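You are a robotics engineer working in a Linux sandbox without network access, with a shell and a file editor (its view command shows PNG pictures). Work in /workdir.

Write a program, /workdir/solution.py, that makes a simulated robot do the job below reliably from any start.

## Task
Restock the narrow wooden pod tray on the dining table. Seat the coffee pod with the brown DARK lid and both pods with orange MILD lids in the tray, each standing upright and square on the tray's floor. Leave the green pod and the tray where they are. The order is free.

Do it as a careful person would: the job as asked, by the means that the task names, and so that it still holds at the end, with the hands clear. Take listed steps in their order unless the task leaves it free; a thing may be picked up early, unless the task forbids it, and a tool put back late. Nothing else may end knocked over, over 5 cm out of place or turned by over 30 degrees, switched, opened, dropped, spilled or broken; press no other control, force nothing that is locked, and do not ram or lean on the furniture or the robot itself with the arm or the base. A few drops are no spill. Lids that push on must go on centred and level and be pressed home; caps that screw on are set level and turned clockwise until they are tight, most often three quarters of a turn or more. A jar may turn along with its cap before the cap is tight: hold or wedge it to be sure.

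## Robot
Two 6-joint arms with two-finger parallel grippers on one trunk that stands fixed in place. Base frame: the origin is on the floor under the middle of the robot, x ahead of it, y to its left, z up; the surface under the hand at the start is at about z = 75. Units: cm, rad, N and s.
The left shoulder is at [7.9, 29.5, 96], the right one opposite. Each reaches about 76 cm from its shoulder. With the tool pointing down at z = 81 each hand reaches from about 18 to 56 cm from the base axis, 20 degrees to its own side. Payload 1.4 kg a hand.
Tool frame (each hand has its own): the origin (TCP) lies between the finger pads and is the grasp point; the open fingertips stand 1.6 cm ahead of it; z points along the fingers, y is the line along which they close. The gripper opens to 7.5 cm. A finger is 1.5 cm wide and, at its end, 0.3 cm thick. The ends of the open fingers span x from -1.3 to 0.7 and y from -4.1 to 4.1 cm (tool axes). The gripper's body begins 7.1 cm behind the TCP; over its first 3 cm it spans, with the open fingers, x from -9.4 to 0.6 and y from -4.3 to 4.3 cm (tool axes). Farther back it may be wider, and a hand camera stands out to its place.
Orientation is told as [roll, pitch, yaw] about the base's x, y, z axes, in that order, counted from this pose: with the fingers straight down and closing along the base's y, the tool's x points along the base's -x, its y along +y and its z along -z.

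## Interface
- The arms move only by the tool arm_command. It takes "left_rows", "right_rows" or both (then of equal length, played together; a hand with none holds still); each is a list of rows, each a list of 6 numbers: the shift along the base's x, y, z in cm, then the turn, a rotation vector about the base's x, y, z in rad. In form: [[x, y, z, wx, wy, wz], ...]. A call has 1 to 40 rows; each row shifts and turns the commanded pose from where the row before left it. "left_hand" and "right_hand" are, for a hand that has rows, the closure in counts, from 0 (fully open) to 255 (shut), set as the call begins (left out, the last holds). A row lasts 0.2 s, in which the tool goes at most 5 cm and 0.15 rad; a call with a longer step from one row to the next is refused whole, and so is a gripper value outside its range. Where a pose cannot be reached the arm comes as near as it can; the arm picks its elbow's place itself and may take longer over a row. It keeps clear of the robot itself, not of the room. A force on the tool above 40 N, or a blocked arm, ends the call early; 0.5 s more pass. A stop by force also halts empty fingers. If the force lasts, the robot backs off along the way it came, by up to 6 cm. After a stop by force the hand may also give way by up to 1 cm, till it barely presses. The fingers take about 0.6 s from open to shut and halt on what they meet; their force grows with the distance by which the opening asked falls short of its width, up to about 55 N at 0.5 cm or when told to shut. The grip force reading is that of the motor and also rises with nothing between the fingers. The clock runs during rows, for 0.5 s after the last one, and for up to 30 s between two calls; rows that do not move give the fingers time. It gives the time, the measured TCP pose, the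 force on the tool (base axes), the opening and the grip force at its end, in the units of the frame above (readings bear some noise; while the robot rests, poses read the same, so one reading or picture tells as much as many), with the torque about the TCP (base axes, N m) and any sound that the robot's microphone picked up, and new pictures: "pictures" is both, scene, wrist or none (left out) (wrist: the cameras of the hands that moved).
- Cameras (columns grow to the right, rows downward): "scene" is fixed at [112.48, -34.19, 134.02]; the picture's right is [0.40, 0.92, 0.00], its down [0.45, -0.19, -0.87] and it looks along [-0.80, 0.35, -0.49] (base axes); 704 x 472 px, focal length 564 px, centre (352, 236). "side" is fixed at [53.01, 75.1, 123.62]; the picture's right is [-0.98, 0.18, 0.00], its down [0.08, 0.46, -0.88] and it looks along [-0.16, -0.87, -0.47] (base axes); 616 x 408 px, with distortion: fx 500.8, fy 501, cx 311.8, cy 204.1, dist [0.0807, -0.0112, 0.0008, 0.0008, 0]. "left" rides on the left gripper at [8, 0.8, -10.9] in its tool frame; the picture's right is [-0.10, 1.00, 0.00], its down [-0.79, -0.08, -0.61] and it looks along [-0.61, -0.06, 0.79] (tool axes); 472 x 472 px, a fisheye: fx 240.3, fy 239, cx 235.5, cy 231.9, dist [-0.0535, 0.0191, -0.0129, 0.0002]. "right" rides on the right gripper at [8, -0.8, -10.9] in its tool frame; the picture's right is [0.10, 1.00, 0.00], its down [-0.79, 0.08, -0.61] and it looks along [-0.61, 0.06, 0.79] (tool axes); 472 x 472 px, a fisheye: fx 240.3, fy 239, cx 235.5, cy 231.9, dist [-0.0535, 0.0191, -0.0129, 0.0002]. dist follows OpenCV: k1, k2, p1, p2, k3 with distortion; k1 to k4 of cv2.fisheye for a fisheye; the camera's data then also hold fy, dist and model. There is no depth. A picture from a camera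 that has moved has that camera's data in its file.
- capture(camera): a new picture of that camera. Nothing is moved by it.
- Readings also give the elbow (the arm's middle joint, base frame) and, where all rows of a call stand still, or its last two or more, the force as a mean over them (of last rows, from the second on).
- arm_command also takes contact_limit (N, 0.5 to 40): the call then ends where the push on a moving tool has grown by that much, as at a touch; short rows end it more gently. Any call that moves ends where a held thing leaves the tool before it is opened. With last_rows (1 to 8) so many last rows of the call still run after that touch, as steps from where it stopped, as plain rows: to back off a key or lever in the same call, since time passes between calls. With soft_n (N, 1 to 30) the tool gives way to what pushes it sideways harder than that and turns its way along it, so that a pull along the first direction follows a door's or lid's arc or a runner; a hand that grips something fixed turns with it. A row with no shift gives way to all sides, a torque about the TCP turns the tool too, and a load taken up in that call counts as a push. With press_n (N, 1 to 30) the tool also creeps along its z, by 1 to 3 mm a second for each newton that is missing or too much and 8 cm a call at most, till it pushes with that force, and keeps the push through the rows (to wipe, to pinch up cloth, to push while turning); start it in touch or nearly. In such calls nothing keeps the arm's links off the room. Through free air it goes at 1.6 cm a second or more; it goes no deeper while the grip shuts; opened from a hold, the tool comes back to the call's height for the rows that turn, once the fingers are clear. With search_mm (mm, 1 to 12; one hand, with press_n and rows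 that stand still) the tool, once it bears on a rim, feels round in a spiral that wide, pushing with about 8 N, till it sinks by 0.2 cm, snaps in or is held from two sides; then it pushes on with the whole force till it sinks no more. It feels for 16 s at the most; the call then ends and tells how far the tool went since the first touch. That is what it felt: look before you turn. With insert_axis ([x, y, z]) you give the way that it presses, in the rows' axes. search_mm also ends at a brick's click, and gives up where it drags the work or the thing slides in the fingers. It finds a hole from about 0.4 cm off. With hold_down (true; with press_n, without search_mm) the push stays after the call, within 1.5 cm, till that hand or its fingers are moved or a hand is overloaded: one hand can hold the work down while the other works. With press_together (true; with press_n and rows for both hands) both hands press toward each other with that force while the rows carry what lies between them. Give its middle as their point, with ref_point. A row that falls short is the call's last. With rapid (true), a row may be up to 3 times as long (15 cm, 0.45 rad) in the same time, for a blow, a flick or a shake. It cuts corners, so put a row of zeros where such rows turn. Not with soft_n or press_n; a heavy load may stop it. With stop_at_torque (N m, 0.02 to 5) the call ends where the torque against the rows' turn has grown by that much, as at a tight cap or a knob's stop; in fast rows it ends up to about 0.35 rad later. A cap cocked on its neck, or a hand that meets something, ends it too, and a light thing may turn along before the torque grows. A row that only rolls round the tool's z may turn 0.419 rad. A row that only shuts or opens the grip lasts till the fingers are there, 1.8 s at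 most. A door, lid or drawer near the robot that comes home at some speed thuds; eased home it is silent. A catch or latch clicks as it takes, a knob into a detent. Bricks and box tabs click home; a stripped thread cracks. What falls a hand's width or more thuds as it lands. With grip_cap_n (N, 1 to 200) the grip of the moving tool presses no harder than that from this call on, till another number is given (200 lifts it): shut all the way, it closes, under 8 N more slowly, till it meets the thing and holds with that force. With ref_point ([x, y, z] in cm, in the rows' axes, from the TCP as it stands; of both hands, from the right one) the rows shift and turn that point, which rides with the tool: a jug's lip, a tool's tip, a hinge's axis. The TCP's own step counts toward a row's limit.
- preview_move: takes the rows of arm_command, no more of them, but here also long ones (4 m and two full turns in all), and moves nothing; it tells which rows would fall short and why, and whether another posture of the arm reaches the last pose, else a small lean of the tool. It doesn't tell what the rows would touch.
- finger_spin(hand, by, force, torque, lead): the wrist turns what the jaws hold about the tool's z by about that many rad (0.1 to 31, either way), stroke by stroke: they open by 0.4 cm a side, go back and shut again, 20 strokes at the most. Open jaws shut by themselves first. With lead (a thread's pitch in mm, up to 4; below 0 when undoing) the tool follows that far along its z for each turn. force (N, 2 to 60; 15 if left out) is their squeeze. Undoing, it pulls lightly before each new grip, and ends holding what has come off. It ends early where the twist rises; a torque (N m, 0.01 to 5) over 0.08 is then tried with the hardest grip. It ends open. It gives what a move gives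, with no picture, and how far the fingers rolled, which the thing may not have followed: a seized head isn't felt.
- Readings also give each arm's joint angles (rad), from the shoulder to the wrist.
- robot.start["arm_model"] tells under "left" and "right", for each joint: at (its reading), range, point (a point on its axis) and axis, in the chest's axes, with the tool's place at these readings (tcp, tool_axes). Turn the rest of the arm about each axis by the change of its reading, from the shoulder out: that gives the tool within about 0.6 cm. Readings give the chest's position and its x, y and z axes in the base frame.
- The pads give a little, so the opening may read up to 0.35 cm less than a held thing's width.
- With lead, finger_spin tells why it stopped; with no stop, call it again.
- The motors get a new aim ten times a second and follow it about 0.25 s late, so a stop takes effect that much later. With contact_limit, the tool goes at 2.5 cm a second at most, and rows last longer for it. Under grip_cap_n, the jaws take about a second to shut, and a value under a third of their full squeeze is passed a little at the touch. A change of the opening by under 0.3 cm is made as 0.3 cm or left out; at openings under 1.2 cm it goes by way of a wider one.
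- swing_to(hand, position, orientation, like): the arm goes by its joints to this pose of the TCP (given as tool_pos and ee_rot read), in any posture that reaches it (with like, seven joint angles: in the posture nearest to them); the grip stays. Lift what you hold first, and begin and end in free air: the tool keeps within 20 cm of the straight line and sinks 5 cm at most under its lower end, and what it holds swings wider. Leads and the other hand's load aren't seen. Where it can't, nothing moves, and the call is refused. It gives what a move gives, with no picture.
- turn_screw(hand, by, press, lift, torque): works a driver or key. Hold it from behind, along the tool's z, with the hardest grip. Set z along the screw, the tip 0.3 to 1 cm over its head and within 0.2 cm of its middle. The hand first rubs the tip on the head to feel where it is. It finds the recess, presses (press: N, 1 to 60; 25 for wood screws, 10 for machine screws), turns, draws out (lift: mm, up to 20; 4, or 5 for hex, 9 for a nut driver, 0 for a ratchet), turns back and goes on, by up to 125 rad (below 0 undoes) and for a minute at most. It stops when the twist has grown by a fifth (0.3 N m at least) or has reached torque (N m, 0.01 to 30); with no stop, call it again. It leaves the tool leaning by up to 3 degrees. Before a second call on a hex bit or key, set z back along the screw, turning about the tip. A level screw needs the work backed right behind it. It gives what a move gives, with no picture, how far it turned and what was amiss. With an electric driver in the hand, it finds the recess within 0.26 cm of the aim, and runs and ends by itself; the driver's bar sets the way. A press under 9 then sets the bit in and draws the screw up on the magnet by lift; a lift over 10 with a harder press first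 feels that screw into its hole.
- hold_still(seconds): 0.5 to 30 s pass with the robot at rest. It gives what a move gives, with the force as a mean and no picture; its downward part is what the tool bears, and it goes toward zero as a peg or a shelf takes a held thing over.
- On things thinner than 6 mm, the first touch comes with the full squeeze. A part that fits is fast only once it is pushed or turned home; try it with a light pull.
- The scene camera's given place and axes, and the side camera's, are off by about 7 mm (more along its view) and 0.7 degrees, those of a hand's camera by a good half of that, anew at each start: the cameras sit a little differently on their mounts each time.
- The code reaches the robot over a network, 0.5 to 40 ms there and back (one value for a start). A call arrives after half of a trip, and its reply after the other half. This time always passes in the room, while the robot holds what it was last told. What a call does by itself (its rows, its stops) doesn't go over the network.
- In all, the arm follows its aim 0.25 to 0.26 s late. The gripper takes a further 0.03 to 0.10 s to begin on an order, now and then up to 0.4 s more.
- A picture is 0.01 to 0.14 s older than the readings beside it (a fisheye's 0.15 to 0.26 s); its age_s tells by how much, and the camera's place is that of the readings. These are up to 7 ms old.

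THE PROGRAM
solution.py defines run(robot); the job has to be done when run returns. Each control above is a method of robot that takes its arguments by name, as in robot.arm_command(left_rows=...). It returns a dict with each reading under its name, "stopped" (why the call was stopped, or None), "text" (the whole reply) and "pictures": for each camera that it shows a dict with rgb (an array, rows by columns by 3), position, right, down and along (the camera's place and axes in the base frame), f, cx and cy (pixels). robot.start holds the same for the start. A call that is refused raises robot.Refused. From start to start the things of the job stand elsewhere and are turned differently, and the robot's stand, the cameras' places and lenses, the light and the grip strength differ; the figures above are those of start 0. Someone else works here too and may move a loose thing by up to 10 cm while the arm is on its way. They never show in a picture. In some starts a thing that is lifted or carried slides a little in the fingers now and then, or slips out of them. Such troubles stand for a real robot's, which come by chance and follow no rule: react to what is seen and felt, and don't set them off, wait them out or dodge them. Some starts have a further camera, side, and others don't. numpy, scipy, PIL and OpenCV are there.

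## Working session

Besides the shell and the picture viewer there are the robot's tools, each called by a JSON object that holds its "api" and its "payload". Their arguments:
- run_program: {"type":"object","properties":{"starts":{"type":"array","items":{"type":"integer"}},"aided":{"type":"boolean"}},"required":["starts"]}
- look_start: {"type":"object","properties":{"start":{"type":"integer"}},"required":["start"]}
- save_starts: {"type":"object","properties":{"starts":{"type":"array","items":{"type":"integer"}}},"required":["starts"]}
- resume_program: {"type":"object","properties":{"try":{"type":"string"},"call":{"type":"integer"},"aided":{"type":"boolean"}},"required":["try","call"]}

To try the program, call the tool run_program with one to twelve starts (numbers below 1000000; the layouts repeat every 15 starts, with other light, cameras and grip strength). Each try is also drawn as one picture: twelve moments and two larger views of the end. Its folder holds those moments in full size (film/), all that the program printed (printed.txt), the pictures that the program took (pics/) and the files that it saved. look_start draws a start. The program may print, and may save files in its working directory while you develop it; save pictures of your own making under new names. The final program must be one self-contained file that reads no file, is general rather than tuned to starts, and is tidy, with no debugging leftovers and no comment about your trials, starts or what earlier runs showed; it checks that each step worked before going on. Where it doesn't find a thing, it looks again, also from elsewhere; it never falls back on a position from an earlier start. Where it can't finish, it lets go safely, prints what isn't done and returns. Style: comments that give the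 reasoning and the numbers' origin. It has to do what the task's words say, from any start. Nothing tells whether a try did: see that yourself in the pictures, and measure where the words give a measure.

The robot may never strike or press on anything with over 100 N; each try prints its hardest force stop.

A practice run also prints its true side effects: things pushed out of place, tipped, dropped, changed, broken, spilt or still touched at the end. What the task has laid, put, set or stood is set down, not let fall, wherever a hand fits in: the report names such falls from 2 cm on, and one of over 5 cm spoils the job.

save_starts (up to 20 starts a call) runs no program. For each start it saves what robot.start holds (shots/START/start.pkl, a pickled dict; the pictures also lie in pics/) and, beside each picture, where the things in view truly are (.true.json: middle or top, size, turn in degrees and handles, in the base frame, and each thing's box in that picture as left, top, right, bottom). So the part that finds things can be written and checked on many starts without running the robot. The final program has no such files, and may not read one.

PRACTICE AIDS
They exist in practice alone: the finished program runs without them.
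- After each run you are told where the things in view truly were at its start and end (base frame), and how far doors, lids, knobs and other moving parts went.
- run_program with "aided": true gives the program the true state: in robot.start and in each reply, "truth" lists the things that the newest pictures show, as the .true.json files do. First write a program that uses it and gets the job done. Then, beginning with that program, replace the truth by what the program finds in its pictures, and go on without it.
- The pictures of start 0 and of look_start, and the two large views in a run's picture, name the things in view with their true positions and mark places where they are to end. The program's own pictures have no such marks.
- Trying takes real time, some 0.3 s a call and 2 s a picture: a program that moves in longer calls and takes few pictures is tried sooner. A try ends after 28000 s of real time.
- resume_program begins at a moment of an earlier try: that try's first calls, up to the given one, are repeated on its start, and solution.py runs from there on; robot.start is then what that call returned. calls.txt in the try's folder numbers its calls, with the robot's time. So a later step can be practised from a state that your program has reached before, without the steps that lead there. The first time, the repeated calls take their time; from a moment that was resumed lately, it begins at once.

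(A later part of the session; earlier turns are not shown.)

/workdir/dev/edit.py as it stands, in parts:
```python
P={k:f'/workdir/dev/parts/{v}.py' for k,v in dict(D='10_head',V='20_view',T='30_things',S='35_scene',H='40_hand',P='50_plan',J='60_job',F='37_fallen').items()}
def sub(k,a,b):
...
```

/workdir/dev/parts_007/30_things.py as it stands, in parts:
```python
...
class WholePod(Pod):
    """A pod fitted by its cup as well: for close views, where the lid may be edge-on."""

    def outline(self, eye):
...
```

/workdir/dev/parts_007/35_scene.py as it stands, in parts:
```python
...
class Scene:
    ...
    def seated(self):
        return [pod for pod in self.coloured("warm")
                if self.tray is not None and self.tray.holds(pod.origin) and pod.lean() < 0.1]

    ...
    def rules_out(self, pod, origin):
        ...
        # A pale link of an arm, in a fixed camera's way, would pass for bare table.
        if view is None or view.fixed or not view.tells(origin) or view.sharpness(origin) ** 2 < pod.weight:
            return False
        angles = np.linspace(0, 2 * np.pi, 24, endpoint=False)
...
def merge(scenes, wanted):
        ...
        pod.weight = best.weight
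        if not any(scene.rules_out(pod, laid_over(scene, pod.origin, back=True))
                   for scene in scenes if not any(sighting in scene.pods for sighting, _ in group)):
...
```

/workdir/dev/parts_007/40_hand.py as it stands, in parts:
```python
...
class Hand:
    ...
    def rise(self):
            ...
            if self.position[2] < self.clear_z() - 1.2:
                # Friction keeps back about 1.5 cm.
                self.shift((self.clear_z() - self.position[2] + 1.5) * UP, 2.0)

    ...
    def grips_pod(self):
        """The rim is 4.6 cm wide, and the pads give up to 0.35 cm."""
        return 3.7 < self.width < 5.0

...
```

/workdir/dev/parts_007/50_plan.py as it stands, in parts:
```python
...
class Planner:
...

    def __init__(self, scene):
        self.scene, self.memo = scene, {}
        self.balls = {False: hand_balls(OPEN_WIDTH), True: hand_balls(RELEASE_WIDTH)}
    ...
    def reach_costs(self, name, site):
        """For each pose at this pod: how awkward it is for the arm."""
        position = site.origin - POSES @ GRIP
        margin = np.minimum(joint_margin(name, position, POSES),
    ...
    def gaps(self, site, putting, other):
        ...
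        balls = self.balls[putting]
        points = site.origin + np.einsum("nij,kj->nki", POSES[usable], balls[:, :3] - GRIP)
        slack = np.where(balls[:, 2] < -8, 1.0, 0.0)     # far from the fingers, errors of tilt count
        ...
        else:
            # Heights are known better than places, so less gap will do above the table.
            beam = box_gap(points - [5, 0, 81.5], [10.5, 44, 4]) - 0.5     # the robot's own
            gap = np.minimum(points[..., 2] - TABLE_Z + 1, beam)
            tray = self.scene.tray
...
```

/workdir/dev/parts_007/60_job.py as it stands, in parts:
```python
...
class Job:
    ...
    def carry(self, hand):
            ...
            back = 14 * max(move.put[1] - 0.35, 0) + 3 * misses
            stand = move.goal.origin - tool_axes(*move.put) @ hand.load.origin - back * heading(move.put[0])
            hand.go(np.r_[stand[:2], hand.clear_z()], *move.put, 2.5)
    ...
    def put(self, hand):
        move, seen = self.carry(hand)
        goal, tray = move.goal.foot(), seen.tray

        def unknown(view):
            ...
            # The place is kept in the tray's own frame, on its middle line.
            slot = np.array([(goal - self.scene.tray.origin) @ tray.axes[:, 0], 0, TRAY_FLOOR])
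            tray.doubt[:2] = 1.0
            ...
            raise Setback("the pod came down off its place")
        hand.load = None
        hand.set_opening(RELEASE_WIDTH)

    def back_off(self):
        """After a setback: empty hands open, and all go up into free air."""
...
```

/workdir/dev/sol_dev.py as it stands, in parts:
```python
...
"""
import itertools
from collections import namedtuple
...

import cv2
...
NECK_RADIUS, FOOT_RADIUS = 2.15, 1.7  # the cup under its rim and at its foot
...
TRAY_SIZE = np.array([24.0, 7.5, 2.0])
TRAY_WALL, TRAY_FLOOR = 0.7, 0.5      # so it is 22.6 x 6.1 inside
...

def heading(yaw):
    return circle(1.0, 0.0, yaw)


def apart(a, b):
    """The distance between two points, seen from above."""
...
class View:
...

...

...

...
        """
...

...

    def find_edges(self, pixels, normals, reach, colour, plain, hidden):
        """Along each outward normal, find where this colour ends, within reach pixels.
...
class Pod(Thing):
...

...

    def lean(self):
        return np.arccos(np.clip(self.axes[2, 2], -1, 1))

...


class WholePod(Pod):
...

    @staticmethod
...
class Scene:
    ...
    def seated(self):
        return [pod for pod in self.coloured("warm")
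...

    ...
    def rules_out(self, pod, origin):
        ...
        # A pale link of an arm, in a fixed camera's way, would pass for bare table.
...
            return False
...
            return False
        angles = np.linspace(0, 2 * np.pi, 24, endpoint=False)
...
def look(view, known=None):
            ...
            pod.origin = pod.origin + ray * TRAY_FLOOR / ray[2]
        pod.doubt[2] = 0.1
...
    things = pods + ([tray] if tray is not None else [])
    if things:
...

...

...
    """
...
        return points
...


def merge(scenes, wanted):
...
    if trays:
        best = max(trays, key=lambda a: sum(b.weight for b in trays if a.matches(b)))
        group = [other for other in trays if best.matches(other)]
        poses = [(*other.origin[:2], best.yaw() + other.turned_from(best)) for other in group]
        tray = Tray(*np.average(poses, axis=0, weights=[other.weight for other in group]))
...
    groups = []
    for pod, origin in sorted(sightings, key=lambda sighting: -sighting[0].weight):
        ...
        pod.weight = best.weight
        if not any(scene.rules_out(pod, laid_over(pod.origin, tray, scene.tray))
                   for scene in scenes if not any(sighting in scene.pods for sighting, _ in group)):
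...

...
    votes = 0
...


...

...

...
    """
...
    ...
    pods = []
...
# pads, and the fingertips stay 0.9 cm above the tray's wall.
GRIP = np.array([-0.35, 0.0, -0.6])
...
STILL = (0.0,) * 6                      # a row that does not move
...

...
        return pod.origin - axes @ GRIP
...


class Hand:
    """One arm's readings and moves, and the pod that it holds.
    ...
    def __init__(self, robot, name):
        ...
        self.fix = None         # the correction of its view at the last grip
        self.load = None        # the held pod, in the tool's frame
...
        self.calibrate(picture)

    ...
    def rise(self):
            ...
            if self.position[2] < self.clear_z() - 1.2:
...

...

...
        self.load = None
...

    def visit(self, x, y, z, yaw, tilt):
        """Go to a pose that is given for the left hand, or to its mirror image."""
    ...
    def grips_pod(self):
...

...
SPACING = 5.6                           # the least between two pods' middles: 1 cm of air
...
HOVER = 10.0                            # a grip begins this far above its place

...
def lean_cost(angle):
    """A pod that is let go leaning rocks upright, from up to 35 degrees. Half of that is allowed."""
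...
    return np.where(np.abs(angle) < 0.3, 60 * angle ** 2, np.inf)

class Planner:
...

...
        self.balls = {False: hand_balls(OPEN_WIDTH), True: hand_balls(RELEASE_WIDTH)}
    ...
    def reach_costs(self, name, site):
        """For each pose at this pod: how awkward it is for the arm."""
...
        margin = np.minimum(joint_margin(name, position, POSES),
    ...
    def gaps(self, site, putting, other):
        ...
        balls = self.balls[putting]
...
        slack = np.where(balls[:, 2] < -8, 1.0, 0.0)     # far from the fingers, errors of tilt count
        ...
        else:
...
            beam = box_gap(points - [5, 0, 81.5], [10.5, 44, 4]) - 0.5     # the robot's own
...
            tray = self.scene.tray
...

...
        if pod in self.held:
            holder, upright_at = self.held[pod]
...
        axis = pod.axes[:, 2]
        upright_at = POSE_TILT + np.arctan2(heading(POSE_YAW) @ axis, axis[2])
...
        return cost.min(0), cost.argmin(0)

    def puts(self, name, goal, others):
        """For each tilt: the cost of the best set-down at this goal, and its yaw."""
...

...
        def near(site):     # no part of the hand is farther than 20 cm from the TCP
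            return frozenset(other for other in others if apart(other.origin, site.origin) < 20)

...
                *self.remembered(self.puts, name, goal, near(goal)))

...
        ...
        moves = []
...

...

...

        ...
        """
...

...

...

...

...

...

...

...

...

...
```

```bash
cd /workdir; cat > dev/parts/37_fallen.py <<'E'


# ---------------------------------------------------------------- fallen pods

# The ways a pod can rest: upright, on its lid, and on its side in 24 directions.
RESTS = [np.eye(3), turn([np.pi, 0, 0])] + [turn(LYING * heading(yaw)) for yaw in np.radians(np.arange(0, 360, 15))]


def resting(place, axes, tray=None):
    """A pod that rests with its middle over this place, turned by axes."""
    pod = WholePod(place + POD_HEIGHT / 2 * axes[:, 2], "warm", axes)
    pod.origin[2] += TABLE_Z - pod.bottom() + (TRAY_FLOOR if tray is not None and tray.holds(place) else 0)
    return pod


def match(view, pod, reach):
    """Slide the pod up to reach cm over the table, to where the picture looks most like it.

    Its cream cup has the marble's colour, so shape has to tell: edges that run
    with the outline, no vein across the cup, and the lid where it should show.
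    Gives the score (marble gets up to about 0.35, a pod 0.4 to 1) and the shift.
    """
    steps = np.arange(-reach, reach + 0.1, 0.2)
    shifts = np.stack(np.meshgrid(steps, steps, 0.0), -1).reshape(-1, 3)
    slides = (view.project(pod.middle() + shifts) - view.project(pod.middle()))[:, None]
    _, pixels, normals, _ = outline_pixels(view, pod)
    lengths = np.linalg.norm(np.gradient(pixels, axis=0), axis=1).clip(0, 0.4 * view.scale(pod.origin))
    scores = view.edge_across(pixels + slides, normals) @ lengths / lengths.sum()

    eye = pod.local(view.eye())
    angles, depths = np.meshgrid(np.arctan2(eye[1], eye[0]) + np.linspace(-0.7, 0.7, 4), np.linspace(1, 3.8, 5))
    cup = view.project(pod.world(circle(1.95, 0, angles.ravel()) - depths.reshape(-1, 1) * UP)) + slides
    veins = np.maximum(view.edge_across(cup, unit(view.project(pod.origin) - view.project(pod.foot()))), 0)
    scores -= np.hypot(*unit(eye)[:2]) * (0.5 * veins + view.sample(view.maps["warm"], cup)).mean(1)
    if pod.shows_lid(eye):
        lid = view.project(pod.world(circle(1.7, 0, np.linspace(0, 2 * np.pi, 12, endpoint=False)))) + slides
        scores += 0.5 * (view.sample(view.maps["warm"], lid).mean(1) - 0.5)
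    scores -= 0.08 * np.linalg.norm(shifts, axis=1) / reach
    return scores.max(), shifts[scores.argmax()]


def likely_places(scenes, tray):
    """The 20 places that are most plainly ringed by edges, 1.8 to 3 cm out, in all the views."""
    grid = table_grid(0.7, TABLE_Z + POD_RADIUS)
    outward = heading(np.linspace(0, 2 * np.pi, 24, endpoint=False))[:, :2]
    votes = np.zeros(grid.shape[:2])
    for scene in scenes:
        view, spots = scene.view, laid_over(grid, tray, scene.tray)
        pixels, steps = view.project(spots)[..., None, :], view.scale(spots)[..., None, None] * outward
        ring = np.max([view.edge_across(pixels + radius * steps, outward)
                       for radius in np.arange(1.8, 3.1, 0.2)], 0).mean(-1)
        ring, say = cv2.dilate(ring, np.ones((3, 3))), view.say(spots)
        if say.any():
            votes += say * (ring - np.median(ring[say > 0]))
    places = []
    for _ in range(20):
        places.append(grid.reshape(-1, 3)[votes.argmax()])
        votes[np.linalg.norm(grid - places[-1], axis=-1) < 2.5] = -np.inf
    return places


def weigh(scenes, tray, place):
    """The evidence of all views for a pod near this place, and its likeliest rest there."""
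    evidence, shifts, total = np.zeros(len(RESTS)), np.zeros((len(RESTS), 3)), 1e-9
    for scene in scenes:
        spot = laid_over(place, tray, scene.tray)
        say = scene.view.say(spot)
        for k, axes in enumerate(RESTS if say > 0 else ()):
            score, shift = match(scene.view, resting(spot, axes, scene.tray), 2.0)
            evidence[k] += say * (score - 0.25)
            shifts[k] += say * shift
        total += say
    k = evidence.argmax()
    # Chance scores add up as a square root. Marble then stays under 0.3.
    return evidence[k] / np.sqrt(total + 4), resting(place + shifts[k] / total, RESTS[k], tray)


def with_fallen(known, scenes, count):
    """The map, with up to count warm pods that are sought anew, however they may rest."""
    for scene in scenes:
        for pod in scene.coloured("green"):
            scene.view.hide(pod.corners(0.2))
    standing = known.coloured("warm")
    places = [pod.middle() for pod in standing] + likely_places(scenes, known.tray)
    weighed = sorted((weigh(scenes, known.tray, place) for place in places), key=lambda pair: -pair[0])
    pods = []
    # One view can take a lying pod's lid for a standing one's, so those come last.
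    for pod in [pod for evidence, pod in weighed if evidence > 0.45] + standing:
        if all(apart(pod.middle(), other.middle()) > 4.0 for other in pods):
            pods.append(pod)
    return Scene(known.tray, pods[:count] + known.coloured("green"))
E
cat > /tmp/e.py <<'E'
import sys;sys.path.insert(0,'dev')
from edit import *
sub('D','import itertools\nfrom collections import namedtuple\n','import itertools\nfrom collections import namedtuple\nfrom functools import cached_property\n')
sub('D','TRAY_SIZE = np','LYING = 1.44                          # its lean when it lies on its rim and its foot\nTRAY_SIZE = np')
sub('D','def apart(','''def heading(yaw):
    return circle(1.0, 0.0, yaw)


def apart(''')
sub('H','''def heading(yaw):
    return circle(1.0, 0.0, yaw)


''','')
sub('V','    def find_edges(','''    def say(self, points):
        """How much this view counts for a faint shape at these points: its pixels per cm over 3."""
        clear = self.sample(cv2.dilate(self.hidden, np.ones((15, 15))), self.project(points), 1.0) < 0.1
        return self.tells(points) * clear * np.maximum(self.scale(points) - 3, 0)

    @cached_property
    def grain(self):
        """Each pixel's slope of light and tint, as the cosine and sine of twice its direction.

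        Slopes under 1.2 % a pixel fade out, for the cameras' noise is about that.
        """
        r, _, b = np.moveaxis(self.colour, -1, 0)
        dy, dx = np.gradient(np.dstack([np.log(self.colour.mean(-1) + 0.1), (r - b) / (r + 0.1)]), axis=(0, 1))
        xx, yy, xy = (dx * dx).sum(-1), (dy * dy).sum(-1), (dx * dy).sum(-1)
        gain = (1 - cv2.dilate(self.hidden, np.ones((5, 5)))) / (xx + yy + 0.012 ** 2)
        return np.dstack([(xx - yy) * gain, 2 * xy * gain]).astype(np.float32)

    def edge_across(self, pixels, normals):
        """1 where an edge runs across the normal, -1 where one runs along it, 0 where there is none."""
        x, y = np.moveaxis(normals, -1, 0)
        return (self.sample(self.grain, pixels) * np.stack([x * x - y * y, 2 * x * y], -1)).sum(-1)

    def find_edges(''')
sub('T','''    def lean(self):
        return np.arccos(np.clip(self.axes[2, 2], -1, 1))
''','''    def bottom(self):
        return self.corners()[:, 2].min()

    def lean(self):
        return np.arccos(np.clip(self.axes[2, 2], -1, 1))

    def fallen(self):
        return self.lean() > 0.6        # from here on its weight hangs outside its foot
''')
sub('T','''    """A pod fitted by its cup as well: for close views, where the lid may be edge-on."""
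''','''    """A pod fitted by its cup as well: for close views, where the lid may be edge-on or turned away."""
''')
# the map
sub('S','''if self.tray is not None and self.tray.holds(pod.origin) and pod.lean() < 0.1]''','''if self.tray is not None and self.tray.holds(pod.origin) and not pod.fallen()]''')
sub('S','''        if view is None or view.fixed or not view.tells(origin) or view.sharpness(origin) ** 2 < pod.weight:
            return False''','''        if view is None or view.fixed or pod.fallen():
            return False
        if not view.tells(origin) or view.sharpness(origin) ** 2 < pod.weight:
            return False''')
sub('S','''        pod.doubt[2] = 0.1
''','''        pod.doubt[2] = 0.1
    for pod in known.pods if known is not None else []:
        spot = laid_over(pod.middle(), known.tray, tray)
        if pod.fallen() and view.say(spot) > 4:
            pod = resting(spot, pod.axes, tray)
            score, shift = match(view, pod, 3.6)
            if score > 0.3:
                # It may have rolled, or lean on the tray's wall.
                pod = WholePod(pod.origin + shift, "warm", pod.axes, (FREE, FREE, 0.15, 0.1, 0.1, 0.2))
                pods = [other for other in pods if apart(other.origin, pod.origin) > 4.0] + [pod]
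''')
between('S','def merge(','    groups = []','''def laid_over(points, source, target):
    """Points of a view that shows the tray as source, for one that shows it as target.

    Each camera is off by a centimetre or two as a whole, and this takes it out.
    """
    if source is None or target is None or not source.matches(target):
        return points
    return target.origin + (points - source.origin) @ turn(target.turned_from(source) * UP).T


def merge(scenes, wanted):
    """One map from several scenes, with at most the wanted number of pods of each colour."""
    trays, tray = [scene.tray for scene in scenes if scene.tray is not None], None
    if trays:
        best = max(trays, key=lambda a: sum(b.weight for b in trays if a.matches(b)))
        group = [other for other in trays if best.matches(other)]
        poses = [(*other.origin[:2], best.yaw() + other.turned_from(best)) for other in group]
        tray = Tray(*np.average(poses, axis=0, weights=[other.weight for other in group]))
    sightings = [(pod, laid_over(pod.origin, scene.tray, tray)) for scene in scenes for pod in scene.pods]
''')
sub('S','laid_over(scene, pod.origin, back=True))','laid_over(pod.origin, tray, scene.tray))')
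s=open(P['S']).read();open(P['S'],'w').write(s.rstrip('\n')+'''


def bare_spots(views):
    """Places near the robot with 6 cm of marble all round: well inside the table's edge."""
    spots = np.array([(x, y, TABLE_Z) for x in range(30, 55, 6) for y in range(-36, 37, 8)])
    rings = spots[:, None] + 6 * heading(np.linspace(0, 2 * np.pi, 12, endpoint=False))
    votes = 0
    for view in views:
        pixels = view.project(rings)
        shown = view.tells(rings) * (1 - view.sample(view.hidden, pixels, 1.0))
        votes = votes + shown * (view.sample(view.maps["table"], pixels) - 0.5)
    return {tuple(spot) for spot in spots[votes.min(1) > 0.2]}
''')
# the hands
sub('H','''GRIP = np.array([-0.35, 0.0, -0.6])
# With the TCP here, a held pod passes 5 cm above the others. A stretched arm dips
# by up to 2.7 cm where its elbow turns back.
CLEAR_Z = 89.5''','''GRIP = np.array([-0.35, 0.0, -0.6])
LOW_GRIP = np.array([-0.35, 0.0, 0.3])  # for a fallen pod: the fingertips stay 0.5 cm above the table
# With the TCP here, a held pod passes 3.3 cm above the others: a stretched arm dips by up
# to 2.7 cm where its elbow turns back. Any higher, and a pod that slips out bounces farther.
CLEAR_Z = 87.4''')
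sub('H','''class Hand:''','''def grip_place(pod, axes):
    """Where the TCP goes to grip this pod, by its rim unless that is on the table."""
    if not pod.fallen():
        return pod.origin - axes @ GRIP
    return (pod.origin if pod.lean() < 2.3 else pod.middle()) - axes @ LOW_GRIP


class Hand:''')
sub('H','''        self.load = None        # the held pod, in the tool's frame
''','''        self.load = None        # the held pod, in the tool's frame
        self.taken_at = None    # the position, yaw and tilt at the last grip
''')
sub('H','''                # Friction keeps back about 1.5 cm.
                self.shift((self.clear_z() - self.position[2] + 1.5) * UP, 2.0)''','''                # Friction keeps back about 1 cm.
                self.shift((self.clear_z() - self.position[2] + 1.0) * UP, 2.0)''')
sub('H','''        """The rim is 4.6 cm wide, and the pads give up to 0.35 cm."""
        return 3.7 < self.width < 5.0''','''        """The rim is 4.6 cm wide, the cup's middle 3.9, and the pads give up to 0.35 cm."""
        return 3.3 < self.width < 5.0''')
# planner
sub('P','''HOVER = 10.0 ''','''LEANS = (0.0, LYING, -LYING)            # a pod can be set down upright, or lying either way
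HOVER = 10.0 ''')
sub('P','''    return np.where(np.abs(angle) < 0.3, 60 * angle ** 2, np.inf)''','''    angle = (angle + np.pi) % (2 * np.pi) - np.pi
    return np.where(np.abs(angle) < 0.3, 60 * angle ** 2, np.inf)''')
sub('P','''    def __init__(self, scene):
        self.scene, self.memo = scene, {}''','''    def __init__(self, scene, spots):
        self.scene, self.spots, self.memo = scene, spots, {}''')
sub('P','position = site.origin - POSES @ GRIP','position = grip_place(site, POSES)')
sub('P','''points = site.origin + np.einsum("nij,kj->nki", POSES[usable], balls[:, :3] - GRIP)''','''points = grip_place(site, POSES[usable])[:, None] + np.einsum("nij,kj->nki", POSES[usable], balls[:, :3])''')
sub('P','''            # Heights are known better than places, so less gap will do above the table.
            beam = box_gap(points - [5, 0, 81.5], [10.5, 44, 4]) - 0.5     # the robot's own
            gap = np.minimum(points[..., 2] - TABLE_Z + 1, beam)''','''            # Heights are known better than places, so a third of the gap will do above the table.
            table = 3 * (points[..., 2] - balls[:, 3] - TABLE_Z - 0.1 - 0.6 * slack) + balls[:, 3]
            beam = box_gap(points - [5, 0, 81.5], [10.5, 44, 4]) - 0.5     # the robot's own
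            gap = np.minimum(table, beam)''')
between('P','    def grips(','    def puts(','''    def grips(self, name, pod, others, lean):
        """For each tilt at the set-down: the cost and pose of the best grip that ends with this lean."""
        if pod in self.held:
            holder, upright_at = self.held[pod]
            cost = lean_cost(upright_at - TILTS - lean) + (0 if holder == name else np.inf)
            return cost, np.zeros(len(TILTS), int)
        axis = pod.axes[:, 2]
        upright_at = POSE_TILT + np.arctan2(heading(POSE_YAW) @ axis, axis[2])
        askew = np.arcsin(np.clip(POSES[:, :, 1] @ axis, -1, 1))
        cost = self.pose_costs(name, pod, False, others) + lean_cost(askew)
        cost = cost[:, None] + lean_cost(upright_at[:, None] - TILTS - lean)
        return cost.min(0), cost.argmin(0)

''')
between('P','    def choices(','    def next_move(','''    def choices(self, name, pod, goal, others, lean):
        def near(site):     # no part of the hand is farther than 20 cm from the TCP
            return frozenset(other for other in others if apart(other.origin, site.origin) < 20)

        return (*self.remembered(self.grips, name, pod, near(pod), lean),
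                *self.remembered(self.puts, name, goal, near(goal)))

    def direct(self, pod, goal, others, names=SIDE, lean=0.0):
        """The best move that takes this pod to the goal in one grip."""
        moves = []
        for name in names:
            grip_cost, grip_pose, put_cost, put_yaw = self.choices(name, pod, goal, others, lean)
            k = np.argmin(grip_cost + put_cost)
            moves.append(Move(grip_cost[k] + put_cost[k] + 0.01 * apart(pod.origin, goal.origin), name, pod, goal,
                              (POSE_YAW[grip_pose[k]], POSE_TILT[grip_pose[k]]), (put_yaw[k], TILTS[k])))
        return min(moves, key=lambda move: move.cost)

    def relayed(self, pod, goal, others, names=SIDE):
        """A stand-in for two moves, with a halt on the table between them."""
        grip = min(self.choices(name, pod, goal, others, lean)[0].min()
                   for name in names for lean in (LEANS if pod.fallen() else LEANS[:1]))
        put = min(self.choices(name, pod, goal, others, 0.0)[2].min() for name in SIDE)
        return Move(15 + grip + put, None, pod, goal, None, None)

    def halt(self, pod, goal, others, names):
        """The best move to a free spot on the table, with a view to the move from there to the goal.

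        One grip turns a pod by a quarter turn at most, and far from the robot only
        one way. So a fallen pod may have to be laid down again first.
        """
        best, tray = (np.inf, None), self.scene.tray
        for spot in map(np.array, sorted(self.spots)):
            if (any(apart(spot, other.middle()) < 9 for other in others)
                    or box_gap(tray.local(spot)[:2], TRAY_SIZE[:2] / 2) < 6):
                continue
            for lean in LEANS:
                # Whichever way a pod is to lie, the hand goes where it would for one on its lid.
                move = self.direct(pod, resting(spot, RESTS[lean != 0]), others, names, lean)
                cost = move.cost + 20 * abs(lean)
                if cost < best[0]:
                    laid = resting(spot, turn(lean * heading(move.put[0] + np.pi / 2)))
                    cost += min(self.direct(laid, goal, others).cost, 50)
                    best = min(best, (cost, move._replace(seats=False)), key=lambda pair: pair[0])
        return best[1]

''')
sub('P','''        slots = [Pod(scene.tray.world(np.array([x, 0, TRAY_FLOOR + POD_HEIGHT])), "warm")
                 for x in (SLOTS if scene.tray is not None else ())]''','''        if scene.tray is None or not loose:
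            return None
        slots = [Pod(scene.tray.world(np.array([x, 0, TRAY_FLOOR + POD_HEIGHT])), "warm") for x in SLOTS]''')
sub('P','''        if move is None:
            return self.halt(first, None, staying + loose[:-1], names) if first in self.held else None
        return move if move.name is not None else self.halt(move.pod, move.goal, others, names)''','''        return move if move is None or move.name is not None else self.halt(move.pod, move.goal, others, names)''')
# the job
sub('J','''        self.scene = Scene(None, [])
''','''        self.scene = Scene(None, [])
        self.spots = set()      # where a pod can halt
        self.upset = False      # a pod may have fallen over
        self.setbacks = 0       # in a row
''')
between('J','        def rounds():','    def refresh(','''        def rounds():
            hands = list(self.hands.values())
            yield fixed_views() + [hand.view() for hand in hands]
            moved = [hand for hand in hands if not hand.parked]
            for hand in moved:
                hand.park()
            if moved:
                yield fixed_views() + [hand.view() for hand in moved]
            for hand in hands:
                for lookout in LOOKOUTS:
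                    hand.visit(*lookout)
                    # A parked arm may have stood in a fixed camera's way.
                    yield [hand.view()] + (fixed_views() if lookout is LOOKOUTS[0] else [])
                hand.park()

        scenes, count = [], self.wanted()["warm"]
        thorough = self.upset or self.setbacks > 1
        for done, views in enumerate(rounds()):
            scenes += [look(view) for view in views]
            self.spots |= bare_spots(views)
            self.scene = merge(scenes, self.wanted())
            # The green pod only has to be avoided, so it is not sought for long.
            if (not thorough and self.scene.tray is not None and len(self.scene.coloured("warm")) == count
                    and (self.scene.coloured("green") or done >= 3)):
                return
        # A fixed camera counts once: with its picture that shows the most.
        best = {tuple(scene.view.origin): scene for scene in sorted(scenes, key=lambda scene: -scene.view.hidden.sum())}
        self.scene = with_fallen(self.scene, list(best.values()), count)
        self.upset = any(pod.fallen() for pod in self.scene.pods)

''')
between('J','    def pick(','    def carry(','''    def approach(self, move):
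        """Bring the hand over the pod. Gives the move, the view and the pod as they prove from there."""
        hand = self.hands[move.name]
        for other in self.hands.values():
            if other is not hand:
                other.park()
        hand.rise()
        for _ in range(3):
            hand.go(grip_place(move.pod, tool_axes(*move.grip)) + HOVER * UP, *move.grip, 4.0)
            view = hand.view()
            pod = self.refresh(view).nearest(move.pod, 4.5)
            mapped = pod and self.scene.nearest(pod, 3.0)
            if mapped not in self.scene.loose():
                raise Setback("the pod is not where it was")
            earlier, move = move, Planner(self.scene, self.spots).next_move(mapped, [hand.name])
            if move is None:
                raise Setback("seen from close by, the pod cannot be taken this way")
            if np.abs(np.subtract(move.grip, earlier.grip)).max() < 0.3:
                return move, view, pod
        raise Setback("the looks at the pod do not agree")

    def pick(self, move):
        move, view, pod = self.approach(move)
        hand = self.hands[move.name]
        pod = WholePod(pod.origin, "warm", pod.axes, pod.doubt)
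        tracker = Tracker(view, pod, (pod.doubt > 0) * [0.4, 0.4, 0.02, 0.01, 0.01, 0.03], view.fingers)

        def way_left():
            before, view = pod.origin, hand.view()
            tracker.update(view, view.fingers)
            # Without its lid in sight, a good part of a pod's outline is too faint to find.
            if pod.support() < (0.35 if pod.fallen() else 0.5) or apart(pod.origin, before) > 2.0:
                raise Setback("the pod has moved")
            position, axes = view.corrected(hand.position, hand.axes)
            return grip_place(pod, axes) - position

        descend(hand, move.grip, way_left, sideways=0.35, deeper=0.3)
        hand.fix, hand.taken_at = tracker.view.fix, (hand.position, *move.grip)
        # The fingers centre the pod between them.
        position, axes = tracker.view.corrected(hand.position, hand.axes)
        load = Pod((pod.origin - position) @ axes * [1, 0, 1], "warm", axes.T @ pod.axes)
        self.scene.pods.remove(move.pod)
        hand.set_opening(0.0)
        if not hand.grips_pod():
            self.upset = True
            raise Setback("the grip missed the pod")
        hand.load = load

    def plan_put(self, hand, view):
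        """The move that sets down the held pod."""
        pod, planner = hand.carried(view), Planner(self.scene, self.spots)
        axis = pod.axes[:, 2]
        planner.held[pod] = (hand.name, hand.tilt + np.arctan2(axis @ heading(hand.yaw), axis[2]))
        move = planner.next_move(pod, [hand.name])
        if move is None:
            raise Setback("there is no place in reach for the held pod")
        return move

''')
sub('J','''            stand = move.goal.origin - tool_axes(*move.put) @ hand.load.origin - back * heading(move.put[0])''','''            stand = grip_place(move.goal, tool_axes(*move.put)) - back * heading(move.put[0])''')
sub('J','''        goal, tray = move.goal.foot(), seen.tray
''','''        tray = seen.tray
''')
sub('J','slot = np.array([(goal - self','slot = np.array([(move.goal.origin - self')
sub('J','''            pod = hand.carried(view)
            lowest = pod.foot() - FOOT_RADIUS * np.sin(pod.lean()) * UP
            return (tray.world(slot) if move.seats else goal) - lowest
''','''            pod = hand.carried(view)
            way = tray.world(slot) - pod.foot() if move.seats else grip_place(move.goal, hand.axes) - hand.position
            return np.r_[way[:2], move.goal.bottom() - pod.bottom()]
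''')
between('J','''        hand.load = None
        hand.set_opening(RELEASE_WIDTH)

    def back_off''',None,'''        self.upset |= move.goal.fallen()
        hand.release()

    def put_back(self, hand):
        """Set the held pod down where and as it was taken."""
        position, *pose = hand.taken_at
        hand.go(np.r_[position[:2], hand.clear_z()], *pose, 2.5)
        descend(hand, pose, lambda: position - hand.position, sideways=0.8, deeper=0.5)
        hand.release()

    def clear_hands(self):
        """Empty hands open, and all go up into free air."""
        for hand in self.hands.values():
            if hand.load is not None and not hand.grips_pod():
                hand.load, self.upset = None, True
            if hand.load is None and hand.width < RELEASE_WIDTH - 0.3:
                hand.release()
            hand.rise()
            if hand.load is None and hand.width < OPEN_WIDTH - 0.3:
                hand.set_opening(OPEN_WIDTH)

    def step(self, giving_up):
        """Do what is next. Gives False when there is nothing more that can be done."""
        self.clear_hands()
        for hand in self.hands.values():
            if hand.load is not None:
                # After three tries, a new grip is likelier to help than a fourth.
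                (self.put_back if giving_up or self.setbacks > 2 else self.put)(hand)
                return True
        self.survey()
        move = None if giving_up else Planner(self.scene, self.spots).next_move()
        if move is not None:
            self.pick(move)
            return True
        # The last word is with a look from clear hands.
        busy = [hand for hand in self.hands.values() if not hand.parked]
        for hand in busy:
            hand.park()
        return bool(busy)

    def run(self):
        for hand in self.hands.values():
            hand.park()
        # The job takes eight steps if all goes well.
        for count in range(40):
            try:
                if not self.step(giving_up=count >= 34):
                    break
                self.setbacks = 0
            except (Setback, self.robot.Refused) as setback:
                print("Setback:", setback)
                self.setbacks += 1
        seated = len(self.scene.seated())
        print("Done: all three pods stand in the tray." if seated == WANTED["warm"] else
              f"Not done: {seated} of the three pods were seen standing in the tray.")


def run(robot):
    Job(robot).run()
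''')
sub('H','    def visit(','''    def release(self):
        self.load = None
        self.set_opening(RELEASE_WIDTH)

    def visit(''')
E
python3 /tmp/e.py; sed -i "s/J='60_job'/J='60_job',F='37_fallen'/" dev/edit.py; sh dev/mk.sh; cp dev/sol_dev.py solution.py
cat > dev/f4.py <<'E'
from f3 import *
from fallen import M
np.set_printoptions(precision=1,suppress=True)
for run,V,pts in sets():
    S=[M.look(v) for v in V];W=M.merge(S,M.WANTED);t=time.time();o=M.with_fallen(W,S,3);spots=M.bare_spots(V)
    print(run[-11:],len(V),'true',[q[:2] for q in pts],f'{time.time()-t:.0f}s',len(spots),'spots, min x',min(s[0] for s in spots),'seated',len(o.seated()))
    for p in o.coloured('warm'):
        t=time.time();m=M.Planner(o,spots).next_move(p) if p in o.loose() else None
        print('    ',p.middle(),p.axes[:,2],m and (m.name,round(m.cost,1),m.seats,m.goal.middle(),m.goal.fallen(),np.degrees([*m.grip,*m.put])),f'{time.time()-t:.0f}s')
E
OMP_NUM_THREADS=1 python3 dev/f4.py | sed 's/np.float64//g;s/array//g;s/np.//g;s/  */ /g'
```

```text
010_start30 11 true [(49.9, -14.1), (45.5, 19.3), (71.4, 27.1)] 10s 29 spots, min x 36.0 seated 0
 [43.4 19.8 77. ] [ 1. -0.3 0.1] ('left', (0.2), False, ([36. , 28. , 77.3]), True_, ([-15. , 5. , -7.5, 5. ])) 5s
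 [ 50.7 -13.5 77. ] [0.9 0.5 0.1] ('right', (0.7), False, ([ 36. , -28. , 77.3]), True_, ([30. , 10. , 7.5, 10. ])) 5s
 [69.5 28.7 77.3] [ 0. -0. -1.] ('left', (8.5), False, ([36. , 28. , 77.3]), True_, ([ 0. , 45. , 67.5, -40. ])) 5s
010_start44 11 true [(50.4, -28.7), (43.9, 15.8), (61.6, 19.3)] 13s 20 spots, min x 42.0 seated 0
 [44.2 15.8 77. ] [ 1. -0.3 0.1] ('left', (0.2), False, ([42. , 28. , 77.3]), True_, ([-15., 5., 0., 5.])) 3s
 [61.6 20.1 77. ] [ 1. -0. 0.1] ('left', (3.9), False, ([ 42. , -20. , 77.3]), True_, ([ 0. , 35. , -52.5, 40. ])) 3s
 [ 52.2 -28.8 77. ] [ 1. -0. 0.1] ('right', (0.3), False, ([ 42. , -28. , 77.3]), True_, ([ 0., 10., 0., 10.])) 4s
007_start44 11 true [] 12s 22 spots, min x 42.0 seated 2
 [60.2 3.6 77.8] [0. 0. 1.] None 0s
 [52.8 0.4 77.8] [0. 0. 1.] None 0s
011_start45 2 true [(50.6, -16.1), (60.4, 26.9)] 3s 22 spots, min x 36.0 seated 0
 [37.6 21.9 77.3] [0. 0. 1.] ('left', (0.2), True, ([37.6, 6.6, 77.8]), False_, ([-15. , 10. , -37.5, 10. ])) 2s
 [ 50.6 -16.1 77. ] [1. 0.3 0.1] ('right', (0.4), False, ([ 36. , -28. , 77.3]), True_, ([15. , 10. , 7.5, 10. ])) 5s
011_start47 2 true [(39.8, 10.7), (63.6, 3.2)] 3s 19 spots, min x 36.0 seated 0
 [ 48.9 -19. 77.3] [0. 0. 1.] ('right', (0.3), True, ([50.2, -3.2, 77.8]), False_, ([15., 20., 30., 20.])) 1s
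 [64.4 5.2 77. ] [ 0.5 -0.9 0.1] ('left', (10.7), False, ([ 36. , -28. , 77.3]), True_, ([-52.5, 50. , -60. , 45. ])) 4s
 [40.5 12.3 77. ] [-0.9 0.5 0.1] ('left', (6.0), True, ([42.5, -4.5, 77.8]), False_, ([ -30. , 45. , -142.5, -35. ])) 1s
011_start49 2 true [(38.5, -21.4), (63.6, 14.6)] 3s 15 spots, min x 30.0 seated 0
 [63.4 15.3 77. ] [ 1. -0.3 0.1] ('left', (3.6), False, ([42. , 36. , 77.3]), True_, ([-15. , 40. , 7.5, 40. ])) 4s
 [35.1 27.6 77.3] [0. 0. 1.] ('left', (0.2), True, ([34.8, 5.8, 77.8]), False_, ([ -7.5, 10. , -37.5, 10. ])) 2s
 [ 38.6 -21.2 77. ] [-0.7 -0.7 0.1] ('right', (6.0), True, ([45.5, -5.5, 77.8]), False_, ([ 45., 45., -60., -35.])) 2s
011_start51 2 true [(50.5, 32.4)] 3s 28 spots, min x 30.0 seated 0
 [32.9 12.3 77.3] [0. 0. 1.] ('left', (0.4), True, ([54.7, 12.9, 77.8]), False_, ([-30. , 20. , -22.5, 20. ])) 1s
 [50.6 32.2 77. ] [ 0.5 -0.9 0.1] ('left', (9.7), True, ([53.7, 3.6, 77.8]), False_, ([-67.5, -15. , -30. , 55. ])) 1s
011_start52 2 true [(49.0, -8.0)] 3s 28 spots, min x 30.0 seated 0
 [45.7 11.2 77.3] [0. 0. 1.] ('left', (0.5), True, ([58.6, 13.6, 77.8]), False_, ([-22.5, 25. , -15. , 25. ])) 1s
 [26.5 34.5 77.3] [0. 0. 1.] ('left', (0.9), True, ([57.9, 22.9, 77.8]), False_, ([60. , 20. , -7.5, 20. ])) 1s
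011_start54 2 true [(44.0, -2.0)] 4s 25 spots, min x 36.0 seated 0
 [ 36.8 -31. 77.3] [0. 0. 1.] ('right', (0.9), True, ([57.8, -9.1, 77.8]), False_, ([ 0. , 30. , 22.5, 30. ])) 1s
 [47.6 16.5 77.3] [0. 0. 1.] ('left', (1.7), True, ([61.6, 6.1, 77.8]), False_, ([-15. , 40. , -22.5, 40. ])) 1s
 [44. -0.2 77.3] [ 0. -0. -1.] ('left', (9.0), False, ([ 42. , -12. , 77.3]), True_, ([-135. , -40. , -52.5, 45. ])) 7s
```

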